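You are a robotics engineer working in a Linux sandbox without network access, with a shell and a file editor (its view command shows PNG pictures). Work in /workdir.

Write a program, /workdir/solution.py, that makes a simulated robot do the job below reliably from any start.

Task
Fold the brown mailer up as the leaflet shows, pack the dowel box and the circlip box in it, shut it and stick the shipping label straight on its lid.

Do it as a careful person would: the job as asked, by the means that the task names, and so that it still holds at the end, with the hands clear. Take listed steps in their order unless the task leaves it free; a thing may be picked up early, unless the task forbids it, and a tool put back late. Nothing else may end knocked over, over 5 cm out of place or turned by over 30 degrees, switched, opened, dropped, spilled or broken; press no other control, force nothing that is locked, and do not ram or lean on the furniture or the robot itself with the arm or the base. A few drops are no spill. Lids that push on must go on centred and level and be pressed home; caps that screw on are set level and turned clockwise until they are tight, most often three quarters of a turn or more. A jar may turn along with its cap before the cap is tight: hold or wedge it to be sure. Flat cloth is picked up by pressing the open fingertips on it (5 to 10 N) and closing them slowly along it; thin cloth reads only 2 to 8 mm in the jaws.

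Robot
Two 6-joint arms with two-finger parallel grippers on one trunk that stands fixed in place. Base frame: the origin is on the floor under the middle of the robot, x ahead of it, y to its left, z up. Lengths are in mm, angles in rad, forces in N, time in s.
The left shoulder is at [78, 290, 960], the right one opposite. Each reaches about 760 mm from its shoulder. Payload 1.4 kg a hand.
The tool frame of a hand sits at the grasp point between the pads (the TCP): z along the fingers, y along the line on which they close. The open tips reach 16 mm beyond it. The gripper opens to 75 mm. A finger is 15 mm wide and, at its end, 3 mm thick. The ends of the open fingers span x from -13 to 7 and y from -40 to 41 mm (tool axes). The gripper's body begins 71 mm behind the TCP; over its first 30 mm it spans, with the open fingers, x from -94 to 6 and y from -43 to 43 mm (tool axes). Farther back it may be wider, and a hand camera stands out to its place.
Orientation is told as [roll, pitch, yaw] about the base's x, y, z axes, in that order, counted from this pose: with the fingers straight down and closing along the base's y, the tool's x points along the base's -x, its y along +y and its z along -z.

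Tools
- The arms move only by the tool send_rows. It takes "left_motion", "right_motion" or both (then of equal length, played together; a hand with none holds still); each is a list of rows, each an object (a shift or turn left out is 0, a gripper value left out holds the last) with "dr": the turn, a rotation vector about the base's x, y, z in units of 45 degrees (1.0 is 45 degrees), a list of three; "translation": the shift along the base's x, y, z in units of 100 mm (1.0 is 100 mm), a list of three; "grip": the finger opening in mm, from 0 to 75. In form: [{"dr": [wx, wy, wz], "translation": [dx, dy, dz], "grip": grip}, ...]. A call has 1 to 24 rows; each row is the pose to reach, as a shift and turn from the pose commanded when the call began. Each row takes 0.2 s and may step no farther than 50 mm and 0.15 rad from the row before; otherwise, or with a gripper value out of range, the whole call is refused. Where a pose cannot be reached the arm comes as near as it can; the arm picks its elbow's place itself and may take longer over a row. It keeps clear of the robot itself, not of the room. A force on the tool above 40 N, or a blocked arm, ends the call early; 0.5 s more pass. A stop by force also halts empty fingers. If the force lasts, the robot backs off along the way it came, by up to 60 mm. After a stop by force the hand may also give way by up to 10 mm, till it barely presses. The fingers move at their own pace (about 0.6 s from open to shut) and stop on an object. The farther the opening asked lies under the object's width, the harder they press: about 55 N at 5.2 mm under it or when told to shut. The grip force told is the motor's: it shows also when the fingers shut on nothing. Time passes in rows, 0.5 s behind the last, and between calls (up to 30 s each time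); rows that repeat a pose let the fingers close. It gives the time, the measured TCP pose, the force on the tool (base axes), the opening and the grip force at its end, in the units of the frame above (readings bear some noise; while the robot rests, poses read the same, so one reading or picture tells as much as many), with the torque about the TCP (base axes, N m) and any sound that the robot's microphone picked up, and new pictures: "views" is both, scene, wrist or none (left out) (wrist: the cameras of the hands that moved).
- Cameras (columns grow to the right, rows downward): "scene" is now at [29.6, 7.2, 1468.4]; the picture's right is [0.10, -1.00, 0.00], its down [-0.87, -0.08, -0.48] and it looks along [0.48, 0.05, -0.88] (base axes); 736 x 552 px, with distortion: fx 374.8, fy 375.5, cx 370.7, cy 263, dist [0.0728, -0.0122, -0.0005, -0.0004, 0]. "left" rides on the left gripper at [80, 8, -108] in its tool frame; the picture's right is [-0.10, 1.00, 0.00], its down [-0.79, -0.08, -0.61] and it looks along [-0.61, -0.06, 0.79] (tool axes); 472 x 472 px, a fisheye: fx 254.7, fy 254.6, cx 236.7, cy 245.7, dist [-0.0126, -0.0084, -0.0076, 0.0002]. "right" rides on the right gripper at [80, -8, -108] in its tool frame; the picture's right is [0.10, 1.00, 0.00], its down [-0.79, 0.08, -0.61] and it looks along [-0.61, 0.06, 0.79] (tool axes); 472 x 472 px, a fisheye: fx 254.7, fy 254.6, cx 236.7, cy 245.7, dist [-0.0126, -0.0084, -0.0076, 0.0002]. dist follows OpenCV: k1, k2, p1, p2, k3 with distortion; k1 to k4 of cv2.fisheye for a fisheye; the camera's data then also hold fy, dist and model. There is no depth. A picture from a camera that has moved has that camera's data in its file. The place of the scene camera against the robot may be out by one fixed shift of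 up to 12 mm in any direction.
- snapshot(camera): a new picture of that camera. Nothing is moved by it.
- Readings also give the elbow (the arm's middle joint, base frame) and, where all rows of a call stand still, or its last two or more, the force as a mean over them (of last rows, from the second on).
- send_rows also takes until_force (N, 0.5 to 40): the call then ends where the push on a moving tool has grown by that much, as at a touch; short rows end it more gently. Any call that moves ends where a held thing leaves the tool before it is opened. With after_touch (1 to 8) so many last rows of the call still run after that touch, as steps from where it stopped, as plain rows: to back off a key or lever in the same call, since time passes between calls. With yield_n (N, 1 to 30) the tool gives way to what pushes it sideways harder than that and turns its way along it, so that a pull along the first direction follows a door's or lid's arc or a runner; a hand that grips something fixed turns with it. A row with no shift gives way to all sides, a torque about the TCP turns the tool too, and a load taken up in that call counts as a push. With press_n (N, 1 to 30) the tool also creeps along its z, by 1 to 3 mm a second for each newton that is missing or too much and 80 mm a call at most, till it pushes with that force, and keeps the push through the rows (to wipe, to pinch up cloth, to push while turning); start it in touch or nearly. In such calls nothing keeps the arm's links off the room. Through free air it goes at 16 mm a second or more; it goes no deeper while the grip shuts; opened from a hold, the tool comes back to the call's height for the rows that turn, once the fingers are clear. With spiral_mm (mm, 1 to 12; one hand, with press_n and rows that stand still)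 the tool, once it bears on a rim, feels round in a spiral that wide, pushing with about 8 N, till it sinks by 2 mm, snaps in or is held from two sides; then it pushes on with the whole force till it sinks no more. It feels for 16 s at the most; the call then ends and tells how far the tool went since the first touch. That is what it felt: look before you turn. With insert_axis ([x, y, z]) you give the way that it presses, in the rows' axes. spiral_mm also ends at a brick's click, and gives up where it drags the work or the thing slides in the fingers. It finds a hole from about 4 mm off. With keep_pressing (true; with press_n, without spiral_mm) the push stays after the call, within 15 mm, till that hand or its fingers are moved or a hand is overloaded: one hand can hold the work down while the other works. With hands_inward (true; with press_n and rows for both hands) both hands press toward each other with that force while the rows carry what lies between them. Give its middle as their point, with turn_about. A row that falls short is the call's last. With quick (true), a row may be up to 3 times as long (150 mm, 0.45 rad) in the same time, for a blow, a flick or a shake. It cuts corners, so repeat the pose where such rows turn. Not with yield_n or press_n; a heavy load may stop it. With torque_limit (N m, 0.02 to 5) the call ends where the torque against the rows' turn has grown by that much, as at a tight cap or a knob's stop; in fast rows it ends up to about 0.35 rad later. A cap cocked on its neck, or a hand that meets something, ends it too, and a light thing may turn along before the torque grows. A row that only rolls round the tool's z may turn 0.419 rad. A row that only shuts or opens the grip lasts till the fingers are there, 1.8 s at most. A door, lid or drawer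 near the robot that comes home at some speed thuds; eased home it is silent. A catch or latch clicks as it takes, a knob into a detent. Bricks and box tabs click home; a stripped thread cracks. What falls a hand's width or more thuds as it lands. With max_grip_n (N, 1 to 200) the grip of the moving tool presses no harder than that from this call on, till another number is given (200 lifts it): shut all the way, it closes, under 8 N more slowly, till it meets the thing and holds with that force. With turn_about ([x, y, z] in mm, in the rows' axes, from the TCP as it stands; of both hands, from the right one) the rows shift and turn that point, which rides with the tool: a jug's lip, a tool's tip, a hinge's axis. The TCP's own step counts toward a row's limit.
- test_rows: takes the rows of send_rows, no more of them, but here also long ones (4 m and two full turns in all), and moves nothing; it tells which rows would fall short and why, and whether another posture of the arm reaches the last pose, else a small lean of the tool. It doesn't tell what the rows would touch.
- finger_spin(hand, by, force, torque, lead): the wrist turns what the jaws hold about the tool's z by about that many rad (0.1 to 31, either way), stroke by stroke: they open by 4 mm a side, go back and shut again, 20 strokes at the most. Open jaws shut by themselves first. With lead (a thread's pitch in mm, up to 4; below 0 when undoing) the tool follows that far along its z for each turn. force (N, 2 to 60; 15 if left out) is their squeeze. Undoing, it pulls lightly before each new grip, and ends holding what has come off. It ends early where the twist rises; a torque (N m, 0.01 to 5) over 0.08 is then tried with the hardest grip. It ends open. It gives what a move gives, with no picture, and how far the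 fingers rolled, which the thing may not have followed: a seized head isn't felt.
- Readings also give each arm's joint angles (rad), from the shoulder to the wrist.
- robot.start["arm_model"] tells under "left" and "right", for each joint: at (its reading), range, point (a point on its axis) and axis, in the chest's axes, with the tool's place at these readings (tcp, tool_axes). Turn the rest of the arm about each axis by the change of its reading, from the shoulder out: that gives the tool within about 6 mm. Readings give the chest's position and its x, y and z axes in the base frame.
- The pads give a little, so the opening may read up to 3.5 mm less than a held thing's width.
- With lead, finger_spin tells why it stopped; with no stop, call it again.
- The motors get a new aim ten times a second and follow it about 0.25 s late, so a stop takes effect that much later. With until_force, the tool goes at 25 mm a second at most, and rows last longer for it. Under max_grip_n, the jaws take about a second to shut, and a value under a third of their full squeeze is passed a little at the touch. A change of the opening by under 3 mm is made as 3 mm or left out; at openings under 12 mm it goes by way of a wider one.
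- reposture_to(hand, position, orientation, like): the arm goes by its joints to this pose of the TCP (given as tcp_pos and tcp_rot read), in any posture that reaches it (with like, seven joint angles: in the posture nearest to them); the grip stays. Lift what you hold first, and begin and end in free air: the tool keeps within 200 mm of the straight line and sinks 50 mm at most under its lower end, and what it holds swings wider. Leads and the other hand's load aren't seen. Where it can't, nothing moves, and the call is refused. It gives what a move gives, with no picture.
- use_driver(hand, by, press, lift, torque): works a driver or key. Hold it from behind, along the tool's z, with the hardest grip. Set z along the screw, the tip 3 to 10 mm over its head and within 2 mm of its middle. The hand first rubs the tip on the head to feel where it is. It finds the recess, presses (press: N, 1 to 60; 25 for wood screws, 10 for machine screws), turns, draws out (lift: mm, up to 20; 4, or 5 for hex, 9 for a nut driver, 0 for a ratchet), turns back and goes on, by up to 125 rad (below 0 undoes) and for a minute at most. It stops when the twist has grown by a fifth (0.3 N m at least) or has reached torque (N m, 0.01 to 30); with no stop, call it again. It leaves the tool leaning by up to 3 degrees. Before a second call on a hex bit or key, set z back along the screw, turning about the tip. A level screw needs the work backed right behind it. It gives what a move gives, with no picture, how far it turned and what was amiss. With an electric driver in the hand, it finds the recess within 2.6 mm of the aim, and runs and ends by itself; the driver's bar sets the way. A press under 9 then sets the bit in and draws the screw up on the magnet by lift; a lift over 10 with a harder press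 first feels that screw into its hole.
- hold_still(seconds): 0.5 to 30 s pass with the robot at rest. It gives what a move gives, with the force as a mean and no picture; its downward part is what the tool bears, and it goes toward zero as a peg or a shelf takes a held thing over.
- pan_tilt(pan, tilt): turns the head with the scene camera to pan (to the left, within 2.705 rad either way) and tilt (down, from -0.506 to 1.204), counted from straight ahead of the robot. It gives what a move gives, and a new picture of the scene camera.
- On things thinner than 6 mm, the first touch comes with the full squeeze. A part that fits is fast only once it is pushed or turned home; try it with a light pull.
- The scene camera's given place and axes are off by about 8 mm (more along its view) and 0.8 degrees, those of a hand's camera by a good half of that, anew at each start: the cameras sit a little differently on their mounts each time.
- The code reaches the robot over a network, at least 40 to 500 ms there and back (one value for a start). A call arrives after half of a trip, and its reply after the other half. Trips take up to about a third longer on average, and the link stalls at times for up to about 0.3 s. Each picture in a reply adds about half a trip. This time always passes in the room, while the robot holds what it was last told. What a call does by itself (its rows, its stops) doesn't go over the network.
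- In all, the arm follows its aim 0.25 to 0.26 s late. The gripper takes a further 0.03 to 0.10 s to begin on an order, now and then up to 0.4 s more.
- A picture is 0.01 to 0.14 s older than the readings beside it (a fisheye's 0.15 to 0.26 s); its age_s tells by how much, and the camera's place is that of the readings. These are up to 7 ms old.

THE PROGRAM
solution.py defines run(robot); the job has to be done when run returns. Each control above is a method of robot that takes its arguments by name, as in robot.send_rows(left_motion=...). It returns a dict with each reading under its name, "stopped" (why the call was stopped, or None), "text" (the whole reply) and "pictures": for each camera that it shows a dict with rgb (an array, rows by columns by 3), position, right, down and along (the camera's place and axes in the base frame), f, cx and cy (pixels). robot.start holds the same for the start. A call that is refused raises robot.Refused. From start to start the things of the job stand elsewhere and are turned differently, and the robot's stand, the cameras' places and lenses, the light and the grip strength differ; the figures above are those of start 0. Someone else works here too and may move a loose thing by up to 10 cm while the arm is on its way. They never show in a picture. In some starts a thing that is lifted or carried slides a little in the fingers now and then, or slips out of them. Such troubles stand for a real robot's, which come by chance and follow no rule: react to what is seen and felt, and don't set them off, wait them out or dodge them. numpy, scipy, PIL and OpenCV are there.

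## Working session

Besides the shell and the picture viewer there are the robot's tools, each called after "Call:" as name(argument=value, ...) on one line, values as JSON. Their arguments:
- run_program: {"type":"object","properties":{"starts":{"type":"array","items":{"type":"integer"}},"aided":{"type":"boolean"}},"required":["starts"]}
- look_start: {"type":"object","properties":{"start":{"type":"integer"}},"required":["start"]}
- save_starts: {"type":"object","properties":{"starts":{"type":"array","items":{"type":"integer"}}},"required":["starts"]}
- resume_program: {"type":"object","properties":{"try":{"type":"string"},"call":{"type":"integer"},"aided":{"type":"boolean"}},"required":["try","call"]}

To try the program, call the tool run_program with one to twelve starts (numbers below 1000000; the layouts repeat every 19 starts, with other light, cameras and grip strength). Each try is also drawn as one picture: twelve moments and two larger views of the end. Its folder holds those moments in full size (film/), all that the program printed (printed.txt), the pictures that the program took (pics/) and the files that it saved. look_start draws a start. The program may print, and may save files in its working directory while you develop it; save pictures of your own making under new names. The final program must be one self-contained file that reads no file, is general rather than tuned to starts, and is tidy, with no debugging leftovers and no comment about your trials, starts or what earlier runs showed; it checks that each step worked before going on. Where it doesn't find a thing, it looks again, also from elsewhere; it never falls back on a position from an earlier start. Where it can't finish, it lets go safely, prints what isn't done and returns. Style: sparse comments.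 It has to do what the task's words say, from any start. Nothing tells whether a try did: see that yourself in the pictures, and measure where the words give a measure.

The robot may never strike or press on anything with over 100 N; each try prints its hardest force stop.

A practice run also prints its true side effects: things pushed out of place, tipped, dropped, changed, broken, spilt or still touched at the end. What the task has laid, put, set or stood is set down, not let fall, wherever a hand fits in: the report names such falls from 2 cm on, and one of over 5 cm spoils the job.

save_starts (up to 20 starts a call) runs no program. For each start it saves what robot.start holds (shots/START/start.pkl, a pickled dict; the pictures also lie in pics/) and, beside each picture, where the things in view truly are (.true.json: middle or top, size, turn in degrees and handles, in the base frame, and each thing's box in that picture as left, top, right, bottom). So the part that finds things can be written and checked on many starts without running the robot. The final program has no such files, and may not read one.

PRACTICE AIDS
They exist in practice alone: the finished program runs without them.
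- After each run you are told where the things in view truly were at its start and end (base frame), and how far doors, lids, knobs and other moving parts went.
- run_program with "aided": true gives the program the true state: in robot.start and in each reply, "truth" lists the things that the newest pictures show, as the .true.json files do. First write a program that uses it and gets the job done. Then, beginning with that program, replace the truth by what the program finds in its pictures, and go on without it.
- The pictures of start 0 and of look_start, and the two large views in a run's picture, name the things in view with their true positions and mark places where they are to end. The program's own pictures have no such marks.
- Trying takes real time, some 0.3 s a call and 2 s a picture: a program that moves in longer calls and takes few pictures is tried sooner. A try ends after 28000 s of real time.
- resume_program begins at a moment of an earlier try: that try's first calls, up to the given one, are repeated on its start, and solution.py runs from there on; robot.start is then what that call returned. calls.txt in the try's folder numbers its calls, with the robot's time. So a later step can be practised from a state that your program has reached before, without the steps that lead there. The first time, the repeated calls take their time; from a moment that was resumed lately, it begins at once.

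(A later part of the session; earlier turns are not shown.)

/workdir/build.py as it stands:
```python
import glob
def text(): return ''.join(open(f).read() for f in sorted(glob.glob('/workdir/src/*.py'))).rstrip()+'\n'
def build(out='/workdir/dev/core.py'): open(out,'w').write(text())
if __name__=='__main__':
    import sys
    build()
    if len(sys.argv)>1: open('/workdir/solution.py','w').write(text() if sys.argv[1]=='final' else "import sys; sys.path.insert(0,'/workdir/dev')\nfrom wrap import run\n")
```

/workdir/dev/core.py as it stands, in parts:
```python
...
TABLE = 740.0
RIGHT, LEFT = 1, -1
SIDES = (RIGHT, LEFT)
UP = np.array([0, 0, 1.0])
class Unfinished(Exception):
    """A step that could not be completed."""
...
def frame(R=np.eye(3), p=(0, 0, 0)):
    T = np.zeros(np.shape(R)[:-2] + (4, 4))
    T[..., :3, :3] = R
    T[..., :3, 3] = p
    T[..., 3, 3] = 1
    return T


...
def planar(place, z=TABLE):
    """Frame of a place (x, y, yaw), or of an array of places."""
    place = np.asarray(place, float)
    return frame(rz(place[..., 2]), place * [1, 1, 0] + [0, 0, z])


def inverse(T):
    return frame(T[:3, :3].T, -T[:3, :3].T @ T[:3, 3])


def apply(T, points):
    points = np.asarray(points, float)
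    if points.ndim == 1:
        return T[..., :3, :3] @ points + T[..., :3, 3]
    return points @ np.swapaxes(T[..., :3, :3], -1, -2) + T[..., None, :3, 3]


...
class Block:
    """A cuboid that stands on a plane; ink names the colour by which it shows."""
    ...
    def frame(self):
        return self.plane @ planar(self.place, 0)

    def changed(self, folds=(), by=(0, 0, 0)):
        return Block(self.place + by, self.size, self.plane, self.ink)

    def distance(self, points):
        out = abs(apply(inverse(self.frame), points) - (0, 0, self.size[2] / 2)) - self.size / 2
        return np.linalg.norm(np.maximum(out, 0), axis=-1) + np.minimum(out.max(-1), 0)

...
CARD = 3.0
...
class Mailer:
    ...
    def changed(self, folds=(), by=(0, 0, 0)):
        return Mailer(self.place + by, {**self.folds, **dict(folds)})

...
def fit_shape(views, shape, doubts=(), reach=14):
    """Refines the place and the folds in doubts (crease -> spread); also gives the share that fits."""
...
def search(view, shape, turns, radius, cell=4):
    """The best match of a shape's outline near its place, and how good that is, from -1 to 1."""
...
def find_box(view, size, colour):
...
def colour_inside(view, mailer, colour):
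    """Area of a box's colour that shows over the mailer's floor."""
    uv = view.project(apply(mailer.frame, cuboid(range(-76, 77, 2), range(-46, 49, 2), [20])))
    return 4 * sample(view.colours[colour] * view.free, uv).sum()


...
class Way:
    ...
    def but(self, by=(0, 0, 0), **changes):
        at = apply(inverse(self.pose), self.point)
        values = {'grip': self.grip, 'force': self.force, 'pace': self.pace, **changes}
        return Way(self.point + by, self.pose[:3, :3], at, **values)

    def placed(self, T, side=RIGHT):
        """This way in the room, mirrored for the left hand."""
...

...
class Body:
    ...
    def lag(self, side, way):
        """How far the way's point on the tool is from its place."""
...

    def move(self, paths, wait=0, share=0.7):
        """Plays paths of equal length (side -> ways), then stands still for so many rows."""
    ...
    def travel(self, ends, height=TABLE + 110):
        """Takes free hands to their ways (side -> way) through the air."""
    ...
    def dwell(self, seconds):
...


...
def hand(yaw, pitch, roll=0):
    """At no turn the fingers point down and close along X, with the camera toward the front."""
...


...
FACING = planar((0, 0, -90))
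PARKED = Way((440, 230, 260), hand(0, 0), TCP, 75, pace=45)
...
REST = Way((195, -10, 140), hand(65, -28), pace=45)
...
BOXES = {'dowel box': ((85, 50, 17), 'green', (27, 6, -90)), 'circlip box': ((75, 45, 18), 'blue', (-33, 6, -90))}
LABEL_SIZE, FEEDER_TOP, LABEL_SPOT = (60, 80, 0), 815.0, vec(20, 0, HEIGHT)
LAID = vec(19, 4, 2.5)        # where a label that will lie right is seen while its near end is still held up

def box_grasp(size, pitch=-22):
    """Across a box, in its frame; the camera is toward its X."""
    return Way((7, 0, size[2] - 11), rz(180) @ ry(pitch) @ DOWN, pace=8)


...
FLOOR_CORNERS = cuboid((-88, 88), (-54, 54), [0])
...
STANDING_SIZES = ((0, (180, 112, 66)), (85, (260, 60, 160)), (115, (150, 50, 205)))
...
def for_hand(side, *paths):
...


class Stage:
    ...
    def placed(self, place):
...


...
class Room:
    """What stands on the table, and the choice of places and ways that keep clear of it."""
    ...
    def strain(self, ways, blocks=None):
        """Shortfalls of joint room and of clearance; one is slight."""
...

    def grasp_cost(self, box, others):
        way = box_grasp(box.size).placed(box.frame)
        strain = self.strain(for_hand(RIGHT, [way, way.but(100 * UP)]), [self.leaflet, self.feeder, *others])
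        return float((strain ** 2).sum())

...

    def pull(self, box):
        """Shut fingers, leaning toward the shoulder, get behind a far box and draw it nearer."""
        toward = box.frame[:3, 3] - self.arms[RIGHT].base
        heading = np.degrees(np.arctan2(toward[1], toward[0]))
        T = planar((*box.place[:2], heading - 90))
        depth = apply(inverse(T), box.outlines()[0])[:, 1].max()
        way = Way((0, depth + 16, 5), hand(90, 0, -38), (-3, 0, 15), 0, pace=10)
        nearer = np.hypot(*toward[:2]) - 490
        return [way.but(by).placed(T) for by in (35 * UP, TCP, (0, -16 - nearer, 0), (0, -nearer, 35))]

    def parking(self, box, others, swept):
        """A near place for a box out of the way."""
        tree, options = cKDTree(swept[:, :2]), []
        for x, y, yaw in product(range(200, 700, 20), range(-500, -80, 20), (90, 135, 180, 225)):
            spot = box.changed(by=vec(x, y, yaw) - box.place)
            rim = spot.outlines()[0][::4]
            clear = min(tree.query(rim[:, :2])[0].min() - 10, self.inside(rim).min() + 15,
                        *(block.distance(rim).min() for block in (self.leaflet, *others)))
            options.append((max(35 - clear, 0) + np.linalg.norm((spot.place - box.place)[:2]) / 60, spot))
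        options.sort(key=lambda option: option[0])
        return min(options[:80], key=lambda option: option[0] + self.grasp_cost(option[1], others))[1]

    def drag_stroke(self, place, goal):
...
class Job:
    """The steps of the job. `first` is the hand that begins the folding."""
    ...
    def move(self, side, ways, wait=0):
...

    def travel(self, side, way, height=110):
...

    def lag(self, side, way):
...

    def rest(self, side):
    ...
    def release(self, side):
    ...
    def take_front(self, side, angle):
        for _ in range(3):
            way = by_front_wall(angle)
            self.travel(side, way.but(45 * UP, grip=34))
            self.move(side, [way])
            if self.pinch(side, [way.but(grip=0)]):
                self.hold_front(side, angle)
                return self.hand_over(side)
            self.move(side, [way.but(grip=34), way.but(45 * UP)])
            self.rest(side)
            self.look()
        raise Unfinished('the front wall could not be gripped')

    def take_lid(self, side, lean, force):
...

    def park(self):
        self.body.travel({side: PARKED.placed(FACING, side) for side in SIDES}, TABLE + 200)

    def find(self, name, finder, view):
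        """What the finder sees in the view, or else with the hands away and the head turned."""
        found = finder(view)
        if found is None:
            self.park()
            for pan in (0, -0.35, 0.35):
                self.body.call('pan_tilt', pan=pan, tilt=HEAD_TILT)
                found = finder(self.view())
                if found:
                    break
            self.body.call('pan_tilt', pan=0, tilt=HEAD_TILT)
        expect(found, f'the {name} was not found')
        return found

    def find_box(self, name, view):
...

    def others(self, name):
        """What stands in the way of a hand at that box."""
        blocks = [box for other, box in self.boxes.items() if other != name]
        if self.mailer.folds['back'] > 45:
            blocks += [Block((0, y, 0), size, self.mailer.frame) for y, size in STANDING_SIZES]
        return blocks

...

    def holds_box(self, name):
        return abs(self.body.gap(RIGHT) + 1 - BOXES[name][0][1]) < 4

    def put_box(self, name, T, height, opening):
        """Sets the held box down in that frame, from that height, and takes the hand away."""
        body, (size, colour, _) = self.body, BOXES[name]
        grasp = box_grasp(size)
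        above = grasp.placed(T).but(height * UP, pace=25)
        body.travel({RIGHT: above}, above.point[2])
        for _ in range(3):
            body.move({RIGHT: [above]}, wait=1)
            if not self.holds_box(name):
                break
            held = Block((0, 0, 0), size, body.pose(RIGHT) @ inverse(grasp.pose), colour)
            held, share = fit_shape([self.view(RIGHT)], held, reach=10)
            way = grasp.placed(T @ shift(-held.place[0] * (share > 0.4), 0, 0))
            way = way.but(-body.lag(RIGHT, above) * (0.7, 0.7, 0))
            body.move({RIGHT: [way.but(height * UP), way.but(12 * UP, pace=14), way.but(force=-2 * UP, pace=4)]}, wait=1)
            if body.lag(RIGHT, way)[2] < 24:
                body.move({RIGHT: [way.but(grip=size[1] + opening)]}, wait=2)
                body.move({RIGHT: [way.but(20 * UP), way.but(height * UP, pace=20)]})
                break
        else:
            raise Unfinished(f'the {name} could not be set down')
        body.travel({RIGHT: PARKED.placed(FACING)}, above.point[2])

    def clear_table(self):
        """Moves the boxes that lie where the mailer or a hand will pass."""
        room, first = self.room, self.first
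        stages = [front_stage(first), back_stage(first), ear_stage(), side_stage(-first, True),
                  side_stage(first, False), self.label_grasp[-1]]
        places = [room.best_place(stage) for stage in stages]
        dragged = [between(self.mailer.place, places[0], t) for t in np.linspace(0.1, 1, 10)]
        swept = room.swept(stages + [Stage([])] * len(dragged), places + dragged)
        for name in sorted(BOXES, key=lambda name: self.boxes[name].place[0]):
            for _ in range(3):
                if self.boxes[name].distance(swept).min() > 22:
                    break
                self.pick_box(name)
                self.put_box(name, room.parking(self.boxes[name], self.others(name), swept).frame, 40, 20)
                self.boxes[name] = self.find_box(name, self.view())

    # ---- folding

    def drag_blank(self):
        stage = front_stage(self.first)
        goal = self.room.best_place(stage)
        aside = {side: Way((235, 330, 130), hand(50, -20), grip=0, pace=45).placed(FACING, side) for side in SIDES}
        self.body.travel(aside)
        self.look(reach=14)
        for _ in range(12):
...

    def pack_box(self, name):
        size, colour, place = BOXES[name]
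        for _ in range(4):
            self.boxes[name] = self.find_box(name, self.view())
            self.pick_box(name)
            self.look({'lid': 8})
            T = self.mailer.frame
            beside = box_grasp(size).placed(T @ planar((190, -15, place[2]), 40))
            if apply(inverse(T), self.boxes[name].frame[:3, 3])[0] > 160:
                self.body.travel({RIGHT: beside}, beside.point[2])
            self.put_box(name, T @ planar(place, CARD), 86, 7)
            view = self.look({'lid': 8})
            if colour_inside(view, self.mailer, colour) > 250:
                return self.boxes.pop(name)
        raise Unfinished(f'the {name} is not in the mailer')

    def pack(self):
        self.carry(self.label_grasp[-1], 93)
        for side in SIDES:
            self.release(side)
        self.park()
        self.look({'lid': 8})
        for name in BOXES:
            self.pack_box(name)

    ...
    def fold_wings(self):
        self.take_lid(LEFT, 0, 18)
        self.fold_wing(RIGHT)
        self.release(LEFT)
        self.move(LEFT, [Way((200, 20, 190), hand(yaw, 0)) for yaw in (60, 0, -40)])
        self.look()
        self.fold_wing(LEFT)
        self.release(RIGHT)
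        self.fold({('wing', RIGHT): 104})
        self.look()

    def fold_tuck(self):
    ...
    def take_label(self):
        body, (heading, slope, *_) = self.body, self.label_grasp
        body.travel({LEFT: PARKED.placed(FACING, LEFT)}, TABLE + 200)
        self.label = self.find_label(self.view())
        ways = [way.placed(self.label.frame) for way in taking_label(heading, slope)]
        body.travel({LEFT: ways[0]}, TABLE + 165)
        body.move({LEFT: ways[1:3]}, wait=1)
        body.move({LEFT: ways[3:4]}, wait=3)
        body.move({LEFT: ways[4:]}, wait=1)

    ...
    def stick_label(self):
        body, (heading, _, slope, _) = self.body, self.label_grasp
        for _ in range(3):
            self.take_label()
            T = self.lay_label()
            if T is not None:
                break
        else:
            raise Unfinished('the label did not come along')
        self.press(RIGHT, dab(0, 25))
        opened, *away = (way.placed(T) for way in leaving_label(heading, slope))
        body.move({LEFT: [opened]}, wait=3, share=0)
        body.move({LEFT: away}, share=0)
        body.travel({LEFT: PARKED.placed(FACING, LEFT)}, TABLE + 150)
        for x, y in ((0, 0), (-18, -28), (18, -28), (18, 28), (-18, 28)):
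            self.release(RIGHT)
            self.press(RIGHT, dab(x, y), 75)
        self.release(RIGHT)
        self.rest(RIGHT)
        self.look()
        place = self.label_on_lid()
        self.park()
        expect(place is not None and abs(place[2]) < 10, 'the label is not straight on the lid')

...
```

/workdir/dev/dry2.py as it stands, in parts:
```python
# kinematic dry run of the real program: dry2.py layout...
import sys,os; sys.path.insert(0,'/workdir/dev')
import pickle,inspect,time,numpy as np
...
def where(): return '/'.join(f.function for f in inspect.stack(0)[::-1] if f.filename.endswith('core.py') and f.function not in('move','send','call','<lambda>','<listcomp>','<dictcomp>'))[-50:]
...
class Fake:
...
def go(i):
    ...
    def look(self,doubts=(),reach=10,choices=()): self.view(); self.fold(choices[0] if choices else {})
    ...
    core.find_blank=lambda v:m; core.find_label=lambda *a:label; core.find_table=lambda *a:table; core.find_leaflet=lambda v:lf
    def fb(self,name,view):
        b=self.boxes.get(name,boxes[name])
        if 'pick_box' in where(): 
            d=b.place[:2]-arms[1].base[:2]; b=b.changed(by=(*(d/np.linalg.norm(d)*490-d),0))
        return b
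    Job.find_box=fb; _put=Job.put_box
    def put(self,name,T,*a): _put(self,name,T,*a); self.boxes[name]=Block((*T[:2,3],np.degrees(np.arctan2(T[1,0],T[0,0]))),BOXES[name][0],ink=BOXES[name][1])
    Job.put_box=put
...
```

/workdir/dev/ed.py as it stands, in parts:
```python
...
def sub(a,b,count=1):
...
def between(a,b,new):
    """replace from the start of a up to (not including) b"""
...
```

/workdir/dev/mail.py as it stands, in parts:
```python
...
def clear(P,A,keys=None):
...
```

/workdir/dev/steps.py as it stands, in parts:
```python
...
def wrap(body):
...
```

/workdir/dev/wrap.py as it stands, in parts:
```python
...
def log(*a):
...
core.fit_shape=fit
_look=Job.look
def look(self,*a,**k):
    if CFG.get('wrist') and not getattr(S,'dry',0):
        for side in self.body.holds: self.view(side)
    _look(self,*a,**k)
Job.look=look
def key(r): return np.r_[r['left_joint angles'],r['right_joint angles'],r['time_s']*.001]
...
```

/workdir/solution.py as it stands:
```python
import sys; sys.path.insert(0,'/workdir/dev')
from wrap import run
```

```bash
cd /workdir; python - <<'E'
import sys; sys.path.insert(0,'/workdir/dev')
from ed import *
between('''    def grasp_cost(self, box, others):''','''    def pull(self, box):''','''    def grasp_cost(self, box, grasp, others):
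        ways = [grasp.placed(box.frame).but(height * UP) for height in (0, 35, 70, 100)]
        return float((self.strain(for_hand(RIGHT, ways), [self.leaflet, self.feeder, *others]) ** 2).sum() / 2)

    def best_grasp(self, box, others, pitches=(PACKING_PITCH,)):
        """Its cost, the box turned to suit it, and the grasp."""
        options = product((box, box.changed(by=(0, 0, 180))), [box_grasp(box.size, pitch) for pitch in pitches])
        return min(((self.grasp_cost(*option, others), *option) for option in options), key=lambda option: option[0])

''')
sub('''    def parking(self, box, others, swept):
        """A near place for a box out of the way."""''','''    def parking(self, box, grasp, others, swept):
        """A near place for a box out of the way, from which it can be packed."""''')
sub('''        return min(options[:80], key=lambda option: option[0] + self.grasp_cost(option[1], others))[1]
''','''        return min(options[:120], key=lambda option: option[0] + self.grasp_cost(option[1], grasp, others)
                   + self.best_grasp(option[1], others)[0])[1]
''')
sub('''def box_grasp(size, pitch=-22):''','''def box_grasp(size, pitch=PACKING_PITCH):''')
sub('''LABEL_SIZE, FEEDER_TOP''','''PACKING_PITCH = -22
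LABEL_SIZE, FEEDER_TOP''')
between('''    def others(self, name):''','''    def holds_box(''','''    def others(self, name, mailer=None):
        """What stands in the way of a hand at that box, with the open mailer in that frame."""
        blocks = [box for other, box in self.boxes.items() if other != name]
        return blocks + [Block((0, y, 0), size, mailer) for y, size in STANDING_SIZES if mailer is not None]

    def pick_box(self, name, box, grasp):
        """Tells whether the box came up in the hand."""
        body = self.body
        body.travel({RIGHT: grasp.but((-12, 0, 75), grip=75, pace=30).placed(box.frame)})
        body.dwell(0.5)
        view = self.view(RIGHT)
        seen, value = search(view, box, range(-10, 11, 5), 20, 2)
        seen, share = fit_shape([view], seen, reach=6)
        if value < 0.5 or share < 0.35:
            return False
        way = grasp.but(grip=box.size[1] + 22).placed(seen.frame)
        body.move({RIGHT: [way.but(22 * UP, pace=25), way]}, wait=1)
        body.move({RIGHT: [way.but(-body.lag(RIGHT, way) * 0.7, grip=0)]}, wait=4)
        if self.holds_box(name):
            body.move({RIGHT: [way.but(40 * UP, grip=None, pace=15)]})
        if not self.holds_box(name):
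            body.move({RIGHT: [way.but(20 * UP, grip=75), way.but(75 * UP, grip=75, pace=25)]})
        return self.holds_box(name)

''')
sub('''    def put_box(self, name, T, height, opening):
        """Sets the held box down in that frame, from that height, and takes the hand away."""
        body, (size, colour, _) = self.body, BOXES[name]
        grasp = box_grasp(size)
''','''    def put_box(self, name, grasp, T, height, opening):
        """Sets the held box down in that frame, from that height."""
        body, (size, colour, _) = self.body, BOXES[name]
''')
sub('''                body.move({RIGHT: [way.but(20 * UP), way.but(height * UP, pace=20)]})
                break
        else:
            raise Unfinished(f'the {name} could not be set down')
        body.travel({RIGHT: PARKED.placed(FACING)}, above.point[2])
''','''                return body.move({RIGHT: [way.but(20 * UP), way.but(height * UP, pace=20)]})
        raise Unfinished(f'the {name} could not be set down')

    def stage_box(self, name, swept, mailer):
        """Sees to it that the box lies clear of those points and can be gripped beside the open mailer."""
        body, room = self.body, self.room
        for _ in range(5):
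            box = self.boxes[name] = self.find_box(name, self.view())
            later = self.others(name, mailer)
            if box.distance(swept).min() > 22 and room.best_grasp(box, later)[0] < 8:
                return
            now = later if self.mailer.folds['back'] > 45 else self.others(name)
            cost, box, grasp = room.best_grasp(box, now, (PACKING_PITCH, -5, 12))
            if cost > 10 and np.hypot(*(box.place[:2] - body.arms[RIGHT].base[:2])) > 520:
                above, *ways = room.pull(box)
                body.travel({RIGHT: above})
                body.move({RIGHT: ways})
            elif self.pick_box(name, box, grasp):
                self.put_box(name, grasp, room.parking(box, grasp, later, swept).frame, 40, 20)
            self.park([RIGHT], 110)
        self.boxes[name] = self.find_box(name, self.view())
''')
sub('''            if not self.holds_box(name):
                break
            held =''','''            if not self.holds_box(name):
                return None
            held =''')
between('''            for _ in range(3):
                if self.boxes[name].distance(swept)''','''    # ---- folding''','''            self.stage_box(name, swept, planar(places[-1]))

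''')
sub('''        for name in sorted(BOXES, key=lambda name: self.boxes[name].place[0]):
''','''        self.park()
        for name in sorted(BOXES, key=lambda name: self.boxes[name].place[0]):
''')
sub('''    def park(self):
        self.body.travel({side: PARKED.placed(FACING, side) for side in SIDES}, TABLE + 200)''','''    def park(self, sides=SIDES, height=200):
        self.body.travel({side: PARKED.placed(FACING, side) for side in sides}, TABLE + height)''')
sub('''        body.travel({LEFT: PARKED.placed(FACING, LEFT)}, TABLE + 200)
''','''        self.park([LEFT])
''')
sub('''        body.travel({LEFT: PARKED.placed(FACING, LEFT)}, TABLE + 150)
''','''        self.park([LEFT], 150)
''')
between('''    def pack_box(self, name):''','''    def pack(self):''','''    def pack_box(self, name):
        _, colour, place = BOXES[name]
        for _ in range(5):
            self.stage_box(name, apply(self.mailer.frame, FLOOR_CORNERS), self.mailer.frame)
            _, box, grasp = self.room.best_grasp(self.boxes[name], self.others(name, self.mailer.frame))
            if self.pick_box(name, box, grasp):
                self.look({'lid': 8})
                T = self.mailer.frame
                if apply(inverse(T), box.frame[:3, 3])[0] > 160:
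                    beside = grasp.placed(T @ planar((220, -15, place[2]), 40))
                    self.body.travel({RIGHT: beside}, beside.point[2])
                self.put_box(name, grasp, T @ planar(place, CARD), 86, 7)
            self.park([RIGHT], 110)
            view = self.look({'lid': 8})
            if colour_inside(view, self.mailer, colour) > 250:
                return self.boxes.pop(name)
        raise Unfinished(f'the {name} is not in the mailer')

''')
sub('''        self.look()
        self.rest(RIGHT)
        T = self.mailer.frame''','''        self.look()
        self.travel(RIGHT, WATCH)
        T = self.mailer.frame''')
sub('''        self.release(RIGHT)
        self.rest(RIGHT)
        self.look()
        place =''','''        self.release(RIGHT)
        self.travel(RIGHT, WATCH)
        self.look()
        place =''')
sub('''def box_grasp(''','''WATCH = REST.but((10, 50, 0))


def box_grasp(''')
sub('''held up


WATCH''','''held up
WATCH''')
s=open('/workdir/dev/dry2.py').read()
s=s.replace("def put(self,name,T,*a): _put(self,name,T,*a)","def put(self,name,g,T,*a): _put(self,name,g,T,*a)")
a=s.index("        if 'pick_box' in where()"); b=s.index("        return b\n")
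s=s[:a]+"        if pulled:\n            pulled.clear(); d=b.place[:2]-arms[1].base[:2]; b=b.changed(by=(*(d/np.linalg.norm(d)*490-d),0))\n"+s[b:]
s=s.replace("    def fb(self","    pulled=[]; _pull=Room.pull\n    def pull(self,b): pulled.append(1); return _pull(self,b)\n    Room.pull=pull\n    def fb(self")
open('/workdir/dev/dry2.py','w').write(s)
E
python build.py dev; bash dev/dryall.sh; grep -h first /tmp/dry*.txt | grep lab | awk '{printf "%s:%s,%s,cpu%s ",$1,$9,$16,$NF}'
```

```text
second_side/latch_side/seat_side hands 0:16 1:13 3:13 6:9 8:12 10:16 12:14 14:18 18:13
pack/pack_box/pick_box/t leaf 0:8
stick_label/park/t hands 3:6 5:7 6:11
first_side/raise_side/hook feeder 4:10 7:3 17:14
first_side/latch_side/seat_side plate 4:6 17:5
shut_lid feeder 4:8 17:9
raise_front feeder 6:1 10:10 12:1
clear_table/stage_box/put_box/t plate 17:0
pack/pack_box/t plate 17:7
0:1:22,8:60,cpu32 1:1:4,8:58,cpu33 10:1:45,8:58,cpu39 11:1:38,8:52,cpu33 12:1:55,8:60,cpu41 13:1:43,8:55,cpu39 14:1:48,8:61,cpu33 15:1:25,8:59,cpu32 16:1:60,8:58,cpu34 17:1:43,8:61,cpu60 18:1:4,8:60,cpu35 2:1:24,8:59,cpu28 3:1:24,8:61,cpu37 4:1:22,8:60,cpu55 5:1:73,8:54,cpu35 6:1:44,8:57,cpu42 7:1:58,8:52,cpu34 8:1:42,8:64,cpu32 9:1:36,8:61,cpu42 
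```

```bash
cd /workdir; python - <<'E'
s=open('dev/wrap.py').read()
s=s.replace("_look=Job.look\n","_lk=core.likeness\ndef lk(v,m):\n    x=_lk(v,m)\n    if 'shut_lid' in where() or 'label_on' in where(): log('  like',m.folds.get('lid'),m.folds.get('tuck'),round(x))\n    return x\ncore.likeness=lk\n_look=Job.look\n")
s=s.replace("    _look(self,*a,**k)\n","    return _look(self,*a,**k)\n")
open('dev/wrap.py','w').write(s)
E
python build.py dev
```

```text
(no output)
```

Call:
run_program(starts=[20,22,23,24,25,27,29,31,33,34,36,11], aided=true)

```text
start 20: the program ran to its end; ended at 201 s after 79 calls; force stops 0; side effects: none; picture: runs/094_start20/film.png
truly, at the start (base frame, mm): brown mailer middle [459.0, 17.0, 741.0], turned 153.0 degrees; dowel box middle [549.0, -294.0, 748.0], turned 144.0 degrees; brown mailer inside top [457.0, 13.0, 743.0], turned 153.0 degrees; circlip box middle [353.0, -437.0, 749.0], turned -11.0 degrees; shipping label middle [518.0, 240.0, 815.0], turned -90.0 degrees; brown mailer right wall top middle [322.0, 85.0, 741.0], turned to 0.0 degrees (shut 90.0, open 0.0); brown mailer right outer wall middle [352.0, 70.0, 741.0], turned to -0.0 degrees (shut 90.0, open 0.0); brown mailer right inner wall middle [292.0, 100.0, 741.0], turned to 0.0 degrees (shut 90.0, open 0.0); brown mailer tuck flap middle [349.0, -204.0, 741.0], turned to -0.0 degrees (shut 90.0, open 0.0); brown mailer right back ear middle [325.0, -9.0, 741.0], turned to 0.0 degrees (shut 90.0, open 0.0); brown mailer right front ear middle [399.0, 140.0, 741.0], turned to -0.0 degrees (shut 90.0, open 0.0); brown mailer lid middle [384.0, -133.0, 741.0], turned to -0.0 degrees (shut 90.0, open 0.0); brown mailer left lid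 wing middle [473.0, -178.0, 741.0], turned to 0.0 degrees (shut 90.0, open 0.0); brown mailer back wall middle [421.0, -59.0, 741.0], turned to -0.0 degrees (shut 90.0, open 0.0); brown mailer right lid wing middle [295.0, -89.0, 741.0], turned to 0.0 degrees (shut 90.0, open 0.0); brown mailer front wall middle [497.0, 92.0, 741.0], turned to 0.0 degrees (shut 90.0, open 0.0)
truly, at the end (base frame, mm): brown mailer middle [406.0, 23.0, 742.0], turned -147.0 degrees; dowel box middle [549.0, -294.0, 748.0], turned 144.0 degrees; brown mailer inside top [408.0, 19.0, 743.0], turned -147.0 degrees; circlip box middle [353.0, -437.0, 749.0], turned -11.0 degrees; shipping label middle [518.0, 240.0, 815.0], turned -90.0 degrees; brown mailer right lid wing middle [414.0, -172.0, 742.0], turned to 0.5 degrees (shut 90.0, open 0.0); brown mailer right back ear middle [360.0, -106.0, 742.0], turned to 0.3 degrees (shut 90.0, open 0.0); brown mailer left front ear middle [452.0, 152.0, 742.0], turned to 0.3 degrees (shut 90.0, open 0.0); brown mailer front wall middle [360.0, 93.0, 741.0], turned to 0.0 degrees (shut 90.0, open 0.0); brown mailer right inner wall middle [250.0, -79.0, 742.0], turned to -0.1 degrees (shut 90.0, open 0.0); brown mailer right wall top middle [277.0, -61.0, 742.0], turned to -0.0 degrees (shut 90.0, open 0.0); brown mailer lid middle [497.0, -118.0, 741.0], turned to 0.0 degrees (shut 90.0, open 0.0); brown mailer right outer wall middle [306.0, -42.0, 742.0], turned to 0.0 degrees (shut 90.0, open 0.0); brown mailer tuck flap middle [540.0, -184.0, 742.0], turned to 0.6 degrees (shut 90.0, open 0.0); label feeder middle [561.0, 240.0, 777.0], turned -90.0 degrees; brown mailer right front ear middle [269.0, 33.0, 742.0], turned to 0.3 degrees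 (shut 90.0, open 0.0)
truly, parts that move: brown mailer right wall top turns from 90 (shut) to 0 (open) degrees: 0 at the start, -0.1 to 0 on the way, -0 at the end; brown mailer right outer wall turns from 90 (shut) to 0 (open) degrees: -0 at the start, -0 to 0.1 on the way, 0 at the end; brown mailer right inner wall turns from 90 (shut) to 0 (open) degrees: 0 at the start, -0.1 to 0 on the way, -0.1 at the end; brown mailer tuck flap turns from 90 (shut) to 0 (open) degrees: -0 at the start, -0 to 0.6 on the way, 0.6 at the end; brown mailer right back ear turns from 90 (shut) to 0 (open) degrees: 0 at the start, 0 to 0.3 on the way, 0.3 at the end; brown mailer right front ear turns from 90 (shut) to 0 (open) degrees: -0 at the start, -0 to 0.3 on the way, 0.3 at the end; brown mailer lid turns from 90 (shut) to 0 (open) degrees: -0 at the start, -0 to 0.1 on the way, 0 at the end; brown mailer left lid wing turns from 90 (shut) to 0 (open) degrees: 0 at the start, 0 to 0.3 on the way, 0.3 at the end
FAILED 2 bringing the mailer within reach the mailer could not be brought within reach call 76

start 22: the program ran to its end; ended at 842 s after 353 calls; force stops 0; side effects: mb label is still touched; picture: runs/094_start22/film.png
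truly, at the start (base frame, mm): brown mailer middle [405.0, -4.0, 741.0], turned 164.0 degrees; dowel box middle [577.0, -271.0, 748.0], turned -169.0 degrees; brown mailer inside top [404.0, -8.0, 743.0], turned 164.0 degrees; circlip box middle [307.0, -302.0, 749.0], turned 154.0 degrees; shipping label middle [455.0, 355.0, 815.0], turned -127.0 degrees; brown mailer lid middle [358.0, -165.0, 741.0], turned to -0.0 degrees (shut 90.0, open 0.0); brown mailer tuck flap middle [336.0, -241.0, 741.0], turned to -0.0 degrees (shut 90.0, open 0.0); brown mailer back wall middle [381.0, -85.0, 741.0], turned to -0.0 degrees (shut 90.0, open 0.0); brown mailer right lid wing middle [263.0, -137.0, 741.0], turned to 0.0 degrees (shut 90.0, open 0.0); brown mailer left lid wing middle [454.0, -192.0, 741.0], turned to 0.0 degrees (shut 90.0, open 0.0); brown mailer right wall top middle [258.0, 39.0, 741.0], turned to 0.0 degrees (shut 90.0, open 0.0); brown mailer right inner wall middle [226.0, 48.0, 741.0], turned to 0.0 degrees (shut 90.0, open 0.0); brown mailer right outer wall middle [290.0, 29.0, 741.0], turned to -0.0 degrees (shut 90.0, open 0.0); brown mailer right back ear middle [277.0, -53.0, 741.0], turned to 0.0 degrees (shut 90.0, open 0.0); brown mailer left back ear middle [486.0, -114.0, 741.0], turned to 0.0 degrees (shut 90.0, open 0.0); brown mailer right front ear middle [323.0, 106.0, 741.0], turned to -0.0 degrees (shut 90.0, open 0.0)
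truly, at the end (base frame, mm): shipping label middle [234.0, 401.0, 954.0], turned 0.0 degrees; lead boot middle [249.0, 495.0, 749.0], turned -90.0 degrees; lead boot middle [249.0, 550.0, 749.0], turned -90.0 degrees; lead boot middle [249.0, 605.0, 749.0], turned -90.0 degrees; ignition lead middle [400.0, 489.0, 745.0]; ignition lead middle [400.0, 544.0, 745.0]; ignition lead middle [400.0, 599.0, 745.0]; label feeder middle [489.0, 329.0, 777.0], turned -127.0 degrees; lead boot middle [551.0, 495.0, 749.0], turned -90.0 degrees; lead boot middle [551.0, 550.0, 749.0], turned -90.0 degrees; lead boot middle [551.0, 605.0, 749.0], turned -90.0 degrees; brown mailer right wall top middle [425.0, -94.0, 803.0], turned to 88.1 degrees (shut 90.0, open 0.0)
truly, parts that move: brown mailer lid turns from 90 (shut) to 0 (open) degrees: -0 at the start, -56.5 to 91.4 on the way, 91.4 at the end; brown mailer tuck flap turns from 90 (shut) to 0 (open) degrees: -0 at the start, -0 to 115.5 on the way, 88.2 at the end; brown mailer back wall turns from 90 (shut) to 0 (open) degrees: -0 at the start, -0.1 to 149.7 on the way, 91.1 at the end; brown mailer right lid wing turns from 90 (shut) to 0 (open) degrees: 0 at the start, -1.5 to 172 on the way, 103.2 at the end; brown mailer left lid wing turns from 90 (shut) to 0 (open) degrees: 0 at the start, -1.5 to 172 on the way, 103.2 at the end; brown mailer right wall top turns from 90 (shut) to 0 (open) degrees: 0 at the start, -0.1 to 91.7 on the way, 88.1 at the end; brown mailer right inner wall turns from 90 (shut) to 0 (open) degrees: 0 at the start, -0.4 to 104.9 on the way, 91.2 at the end; brown mailer right outer wall turns from 90 (shut) to 0 (open) degrees: -0 at the start, -0 to 90.4 on the way, 89.5 at the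 end
FAILED 11 the label the label was not found call 350

start 23: the program ran to its end; ended at 730 s after 341 calls; force stops 0; side effects: none; picture: runs/094_start23/film.png
truly, at the start (base frame, mm): brown mailer middle [354.0, -57.0, 741.0], turned -100.0 degrees; dowel box middle [518.0, -352.0, 748.0], turned -79.0 degrees; brown mailer inside top [358.0, -57.0, 743.0], turned -100.0 degrees; circlip box middle [320.0, -363.0, 749.0], turned -121.0 degrees; shipping label middle [444.0, 198.0, 815.0], turned -74.0 degrees; lead boot middle [249.0, 445.0, 749.0], turned -90.0 degrees; brown mailer right inner wall middle [321.0, -240.0, 741.0], turned to 0.0 degrees (shut 90.0, open 0.0); brown mailer right wall top middle [327.0, -207.0, 741.0], turned to 0.0 degrees (shut 90.0, open 0.0); brown mailer right outer wall middle [333.0, -174.0, 741.0], turned to -0.0 degrees (shut 90.0, open 0.0); lead boot middle [249.0, 500.0, 749.0], turned -90.0 degrees; ignition lead middle [400.0, 439.0, 745.0]; brown mailer right front ear middle [253.0, -149.0, 741.0], turned to -0.0 degrees (shut 90.0, open 0.0); brown mailer right back ear middle [417.0, -178.0, 741.0], turned to 0.0 degrees (shut 90.0, open 0.0); ignition lead middle [400.0, 494.0, 745.0]; lead boot middle [249.0, 555.0, 749.0], turned -90.0 degrees; ignition lead middle [400.0, 549.0, 745.0]
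truly, at the end (base frame, mm): brown mailer middle [387.0, -63.0, 741.0], turned -95.0 degrees; brown mailer inside top [391.0, -63.0, 743.0], turned -95.0 degrees; shipping label middle [387.0, -83.0, 802.0], turned -93.0 degrees; lead boot middle [249.0, 445.0, 749.0], turned -90.0 degrees; lead boot middle [249.0, 500.0, 749.0], turned -90.0 degrees; lead boot middle [249.0, 555.0, 749.0], turned -90.0 degrees; ignition lead middle [400.0, 439.0, 745.0]; ignition lead middle [400.0, 494.0, 745.0]; ignition lead middle [400.0, 549.0, 745.0]; brown mailer right wall top middle [379.0, -148.0, 803.0], turned to 84.0 degrees (shut 90.0, open 0.0); brown mailer right front ear middle [349.0, -145.0, 771.0], turned to 89.5 degrees (shut 90.0, open 0.0); brown mailer right outer wall middle [379.0, -151.0, 772.0], turned to 89.6 degrees (shut 90.0, open 0.0); brown mailer right inner wall middle [380.0, -144.0, 773.0], turned to 95.3 degrees (shut 90.0, open 0.0); brown mailer right back ear middle [409.0, -150.0, 770.0], turned to 89.5 degrees (shut 90.0, open 0.0); lead boot middle [551.0, 445.0, 749.0], turned -90.0 degrees; lead boot middle [551.0, 500.0, 749.0], turned -90.0 degrees
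truly, parts that move: brown mailer right inner wall turns from 90 (shut) to 0 (open) degrees: 0 at the start, 0 to 109.8 on the way, 95.3 at the end; brown mailer right wall top turns from 90 (shut) to 0 (open) degrees: 0 at the start, 0 to 98.9 on the way, 84 at the end; brown mailer right outer wall turns from 90 (shut) to 0 (open) degrees: -0 at the start, -0 to 90.4 on the way, 89.6 at the end; brown mailer right front ear turns from 90 (shut) to 0 (open) degrees: -0 at the start, -74.7 to 156.3 on the way, 89.5 at the end; brown mailer right back ear turns from 90 (shut) to 0 (open) degrees: 0 at the start, -28.4 to 152.8 on the way, 89.5 at the end; brown mailer left front ear turns from 90 (shut) to 0 (open) degrees: -0 at the start, -74.7 to 154.6 on the way, 89.5 at the end; brown mailer front wall turns from 90 (shut) to 0 (open) degrees: 0 at the start, 0 to 160 on the way, 89.3 at the end; brown mailer left wall top turns from 90 (shut) to 0 (open) degrees: 0 at the start, 0 to 96.2 on the way, 79.6 at the end
end

start 24: the program ran to its end; ended at 596 s after 261 calls; force stops 0; side effects: mb dowels is still touched; picture: runs/094_start24/film.png
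truly, at the start (base frame, mm): brown mailer middle [460.0, 105.0, 741.0], turned -105.0 degrees; dowel box middle [629.0, -118.0, 748.0], turned -35.0 degrees; brown mailer inside top [463.0, 104.0, 743.0], turned -105.0 degrees; circlip box middle [600.0, -224.0, 749.0], turned -100.0 degrees; shipping label middle [566.0, 466.0, 815.0], turned -122.0 degrees; brown mailer front wall middle [378.0, 128.0, 741.0], turned to 0.0 degrees (shut 90.0, open 0.0); brown mailer right front ear middle [351.0, 22.0, 741.0], turned to -0.0 degrees (shut 90.0, open 0.0); brown mailer left front ear middle [408.0, 232.0, 741.0], turned to -0.0 degrees (shut 90.0, open 0.0); brown mailer right outer wall middle [428.0, -10.0, 741.0], turned to -0.0 degrees (shut 90.0, open 0.0); brown mailer left outer wall middle [491.0, 220.0, 741.0], turned to -0.0 degrees (shut 90.0, open 0.0); brown mailer right wall top middle [419.0, -42.0, 741.0], turned to 0.0 degrees (shut 90.0, open 0.0); brown mailer left wall top middle [500.0, 253.0, 741.0], turned to 0.0 degrees (shut 90.0, open 0.0); brown mailer right inner wall middle [410.0, -74.0, 741.0], turned to 0.0 degrees (shut 90.0, open 0.0); brown mailer left inner wall middle [509.0, 285.0, 741.0], turned to 0.0 degrees (shut 90.0, open 0.0); brown mailer back wall middle [541.0, 83.0, 741.0], turned to -0.0 degrees (shut 90.0, open 0.0); brown mailer right back ear middle [511.0, -22.0, 741.0], turned to 0.0 degrees (shut 90.0, open 0.0)
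truly, at the end (base frame, mm): brown mailer middle [415.0, 26.0, 793.0], turned -114.0 degrees; dowel box middle [432.0, -219.0, 782.0], turned 1.0 degrees; brown mailer inside top [418.0, 25.0, 790.0], turned -114.0 degrees; circlip box middle [533.0, -285.0, 749.0], turned -23.0 degrees; shipping label middle [566.0, 466.0, 815.0], turned -122.0 degrees; brown mailer right lid wing middle [489.0, -116.0, 752.0], turned to 0.7 degrees (shut 90.0, open 0.0); brown mailer right wall top middle [434.0, -76.0, 809.0], turned to 80.8 degrees (shut 90.0, open 0.0); brown mailer right outer wall middle [406.0, -67.0, 801.0], turned to 89.6 degrees (shut 90.0, open 0.0); brown mailer lid middle [529.0, -25.0, 752.0], turned to -21.6 degrees (shut 90.0, open 0.0); brown mailer front wall middle [429.0, 20.0, 853.0], turned to 90.6 degrees (shut 90.0, open 0.0); brown mailer tuck flap middle [601.0, -58.0, 744.0], turned to 0.8 degrees (shut 90.0, open 0.0); brown mailer left outer wall middle [479.0, 95.0, 801.0], turned to 89.6 degrees (shut 90.0, open 0.0); brown mailer left lid wing middle [570.0, 65.0, 752.0], turned to 0.2 degrees (shut 90.0, open 0.0); lead boot middle [399.0, 595.0, 749.0], turned -90.0 degrees; lead boot middle [399.0, 650.0, 749.0], turned -90.0 degrees; lead boot middle [399.0, 705.0, 749.0], turned -90.0 degrees
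truly, parts that move: brown mailer front wall turns from 90 (shut) to 0 (open) degrees: 0 at the start, 0 to 160.3 on the way, 90.6 at the end; brown mailer right front ear turns from 90 (shut) to 0 (open) degrees: -0 at the start, -75.7 to 157.2 on the way, 89.5 at the end; brown mailer left front ear turns from 90 (shut) to 0 (open) degrees: -0 at the start, -75.7 to 154.8 on the way, 89.5 at the end; brown mailer right outer wall turns from 90 (shut) to 0 (open) degrees: -0 at the start, -0 to 90.4 on the way, 89.6 at the end; brown mailer left outer wall turns from 90 (shut) to 0 (open) degrees: -0 at the start, -0 to 90.4 on the way, 89.6 at the end; brown mailer right wall top turns from 90 (shut) to 0 (open) degrees: 0 at the start, 0 to 99.1 on the way, 80.8 at the end; brown mailer left wall top turns from 90 (shut) to 0 (open) degrees: 0 at the start, 0 to 99.1 on the way, 93.2 at the end; brown mailer right inner wall turns from 90 (shut) to 0 (open) degrees: 0 at the start, -0.2 to 115 on the way, 98.4 at the end
FAILED 8 packing the mailer is not seen as it should be call 258

start 25: the program ran to its end; ended at 887 s after 378 calls; force stops 0; side effects: none; picture: runs/094_start25/film.png
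truly, at the start (base frame, mm): brown mailer middle [277.0, 10.0, 741.0], turned -81.0 degrees; dowel box middle [508.0, -240.0, 748.0], turned 139.0 degrees; brown mailer inside top [281.0, 11.0, 743.0], turned -81.0 degrees; circlip box middle [401.0, -318.0, 749.0], turned 117.0 degrees; shipping label middle [383.0, 297.0, 815.0], turned -53.0 degrees; brown mailer left back ear middle [342.0, 131.0, 741.0], turned to 0.0 degrees (shut 90.0, open 0.0); brown mailer right inner wall middle [306.0, -173.0, 741.0], turned to 0.0 degrees (shut 90.0, open 0.0); brown mailer left outer wall middle [258.0, 128.0, 741.0], turned to -0.0 degrees (shut 90.0, open 0.0); brown mailer right wall top middle [301.0, -140.0, 741.0], turned to 0.0 degrees (shut 90.0, open 0.0); brown mailer left wall top middle [253.0, 161.0, 741.0], turned to 0.0 degrees (shut 90.0, open 0.0); brown mailer back wall middle [360.0, 24.0, 741.0], turned to -0.0 degrees (shut 90.0, open 0.0); brown mailer left inner wall middle [247.0, 194.0, 741.0], turned to 0.0 degrees (shut 90.0, open 0.0); brown mailer left lid wing middle [427.0, 135.0, 741.0], turned to 0.0 degrees (shut 90.0, open 0.0); brown mailer right outer wall middle [295.0, -107.0, 741.0], turned to -0.0 degrees (shut 90.0, open 0.0); brown mailer left front ear middle [177.0, 105.0, 741.0], turned to -0.0 degrees (shut 90.0, open 0.0); brown mailer lid middle [442.0, 37.0, 741.0], turned to -0.0 degrees (shut 90.0, open 0.0)
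truly, at the end (base frame, mm): brown mailer middle [406.0, -37.0, 741.0], turned -89.0 degrees; brown mailer inside top [410.0, -37.0, 743.0], turned -89.0 degrees; shipping label middle [405.0, -58.0, 802.0], turned -99.0 degrees; lead boot middle [249.0, 495.0, 749.0], turned -90.0 degrees; lead boot middle [249.0, 550.0, 749.0], turned -90.0 degrees; lead boot middle [249.0, 605.0, 749.0], turned -90.0 degrees; ignition lead middle [400.0, 489.0, 745.0]; label feeder middle [417.0, 323.0, 777.0], turned -53.0 degrees; ignition lead middle [400.0, 544.0, 745.0]; ignition lead middle [400.0, 599.0, 745.0]; lead boot middle [551.0, 495.0, 749.0], turned -90.0 degrees; brown mailer right wall top middle [407.0, -123.0, 803.0], turned to 90.2 degrees (shut 90.0, open 0.0); brown mailer right front ear middle [377.0, -123.0, 771.0], turned to 89.5 degrees (shut 90.0, open 0.0); lead boot middle [551.0, 550.0, 749.0], turned -90.0 degrees; brown mailer right outer wall middle [407.0, -126.0, 772.0], turned to 89.5 degrees (shut 90.0, open 0.0); brown mailer right inner wall middle [407.0, -119.0, 773.0], turned to 89.1 degrees (shut 90.0, open 0.0)
truly, parts that move: brown mailer left back ear turns from 90 (shut) to 0 (open) degrees: 0 at the start, -27.8 to 155.1 on the way, 89.5 at the end; brown mailer right inner wall turns from 90 (shut) to 0 (open) degrees: 0 at the start, -2.3 to 114.6 on the way, 89.1 at the end; brown mailer left outer wall turns from 90 (shut) to 0 (open) degrees: -0 at the start, -0 to 90.4 on the way, 89.5 at the end; brown mailer right wall top turns from 90 (shut) to 0 (open) degrees: 0 at the start, 0 to 98.9 on the way, 90.2 at the end; brown mailer left wall top turns from 90 (shut) to 0 (open) degrees: 0 at the start, 0 to 98.7 on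 the way, 88.2 at the end; brown mailer back wall turns from 90 (shut) to 0 (open) degrees: -0 at the start, -0 to 148.5 on the way, 91.1 at the end; brown mailer left inner wall turns from 90 (shut) to 0 (open) degrees: 0 at the start, -2.1 to 109.4 on the way, 91.1 at the end; brown mailer left lid wing turns from 90 (shut) to 0 (open) degrees: 0 at the start, -1.5 to 172 on the way, 103.1 at the end
end

start 27: the program ran to its end; ended at 718 s after 327 calls; force stops 0; side effects: none; picture: runs/094_start27/film.png
truly, at the start (base frame, mm): brown mailer middle [363.0, -17.0, 741.0], turned -109.0 degrees; dowel box middle [456.0, -320.0, 748.0], turned 109.0 degrees; brown mailer inside top [366.0, -19.0, 743.0], turned -109.0 degrees; circlip box middle [302.0, -329.0, 749.0], turned -26.0 degrees; shipping label middle [492.0, 254.0, 815.0], turned -79.0 degrees; lead boot middle [249.0, 445.0, 749.0], turned -90.0 degrees; lead boot middle [249.0, 500.0, 749.0], turned -90.0 degrees; ignition lead middle [400.0, 439.0, 745.0]; lead boot middle [249.0, 555.0, 749.0], turned -90.0 degrees; ignition lead middle [400.0, 494.0, 745.0]; brown mailer right inner wall middle [301.0, -193.0, 741.0], turned to 0.0 degrees (shut 90.0, open 0.0); ignition lead middle [400.0, 549.0, 745.0]; brown mailer right wall top middle [312.0, -162.0, 741.0], turned to 0.0 degrees (shut 90.0, open 0.0); brown mailer right outer wall middle [323.0, -130.0, 741.0], turned to -0.0 degrees (shut 90.0, open 0.0); brown mailer right back ear middle [405.0, -147.0, 741.0], turned to 0.0 degrees (shut 90.0, open 0.0); brown mailer right front ear middle [248.0, -92.0, 741.0], turned to -0.0 degrees (shut 90.0, open 0.0)
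truly, at the end (base frame, mm): brown mailer middle [396.0, -11.0, 741.0], turned -89.0 degrees; brown mailer inside top [400.0, -10.0, 743.0], turned -89.0 degrees; circlip box middle [399.0, 23.0, 752.0], turned 1.0 degrees; shipping label middle [396.0, -29.0, 802.0], turned -98.0 degrees; lead boot middle [249.0, 445.0, 749.0], turned -90.0 degrees; lead boot middle [249.0, 500.0, 749.0], turned -90.0 degrees; lead boot middle [249.0, 555.0, 749.0], turned -90.0 degrees; ignition lead middle [400.0, 439.0, 745.0]; ignition lead middle [400.0, 494.0, 745.0]; ignition lead middle [400.0, 549.0, 745.0]; lead boot middle [551.0, 445.0, 749.0], turned -90.0 degrees; lead boot middle [551.0, 500.0, 749.0], turned -90.0 degrees; label feeder middle [535.0, 262.0, 777.0], turned -79.0 degrees; lead boot middle [551.0, 555.0, 749.0], turned -90.0 degrees; brown mailer right wall top middle [398.0, -96.0, 802.0], turned to 91.8 degrees (shut 90.0, open 0.0); brown mailer right front ear middle [368.0, -96.0, 771.0], turned to 89.5 degrees (shut 90.0, open 0.0)
truly, parts that move: brown mailer right inner wall turns from 90 (shut) to 0 (open) degrees: 0 at the start, -1.9 to 102.1 on the way, 87.5 at the end; brown mailer right wall top turns from 90 (shut) to 0 (open) degrees: 0 at the start, 0 to 93.4 on the way, 91.8 at the end; brown mailer right outer wall turns from 90 (shut) to 0 (open) degrees: -0 at the start, -0 to 90.4 on the way, 89.6 at the end; brown mailer right back ear turns from 90 (shut) to 0 (open) degrees: 0 at the start, -37.5 to 134.1 on the way, 89.5 at the end; brown mailer right front ear turns from 90 (shut) to 0 (open) degrees: -0 at the start, -71 to 154.6 on the way, 89.5 at the end; brown mailer left front ear turns from 90 (shut) to 0 (open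) degrees: -0 at the start, -71 to 154.7 on the way, 89.5 at the end; brown mailer front wall turns from 90 (shut) to 0 (open) degrees: 0 at the start, 0 to 158.8 on the way, 89.3 at the end; brown mailer left outer wall turns from 90 (shut) to 0 (open) degrees: -0 at the start, -0 to 90.5 on the way, 89.6 at the end
end

start 29: the program ran to its end; ended at 761 s after 353 calls; force stops 0; side effects: none; picture: runs/094_start29/film.png
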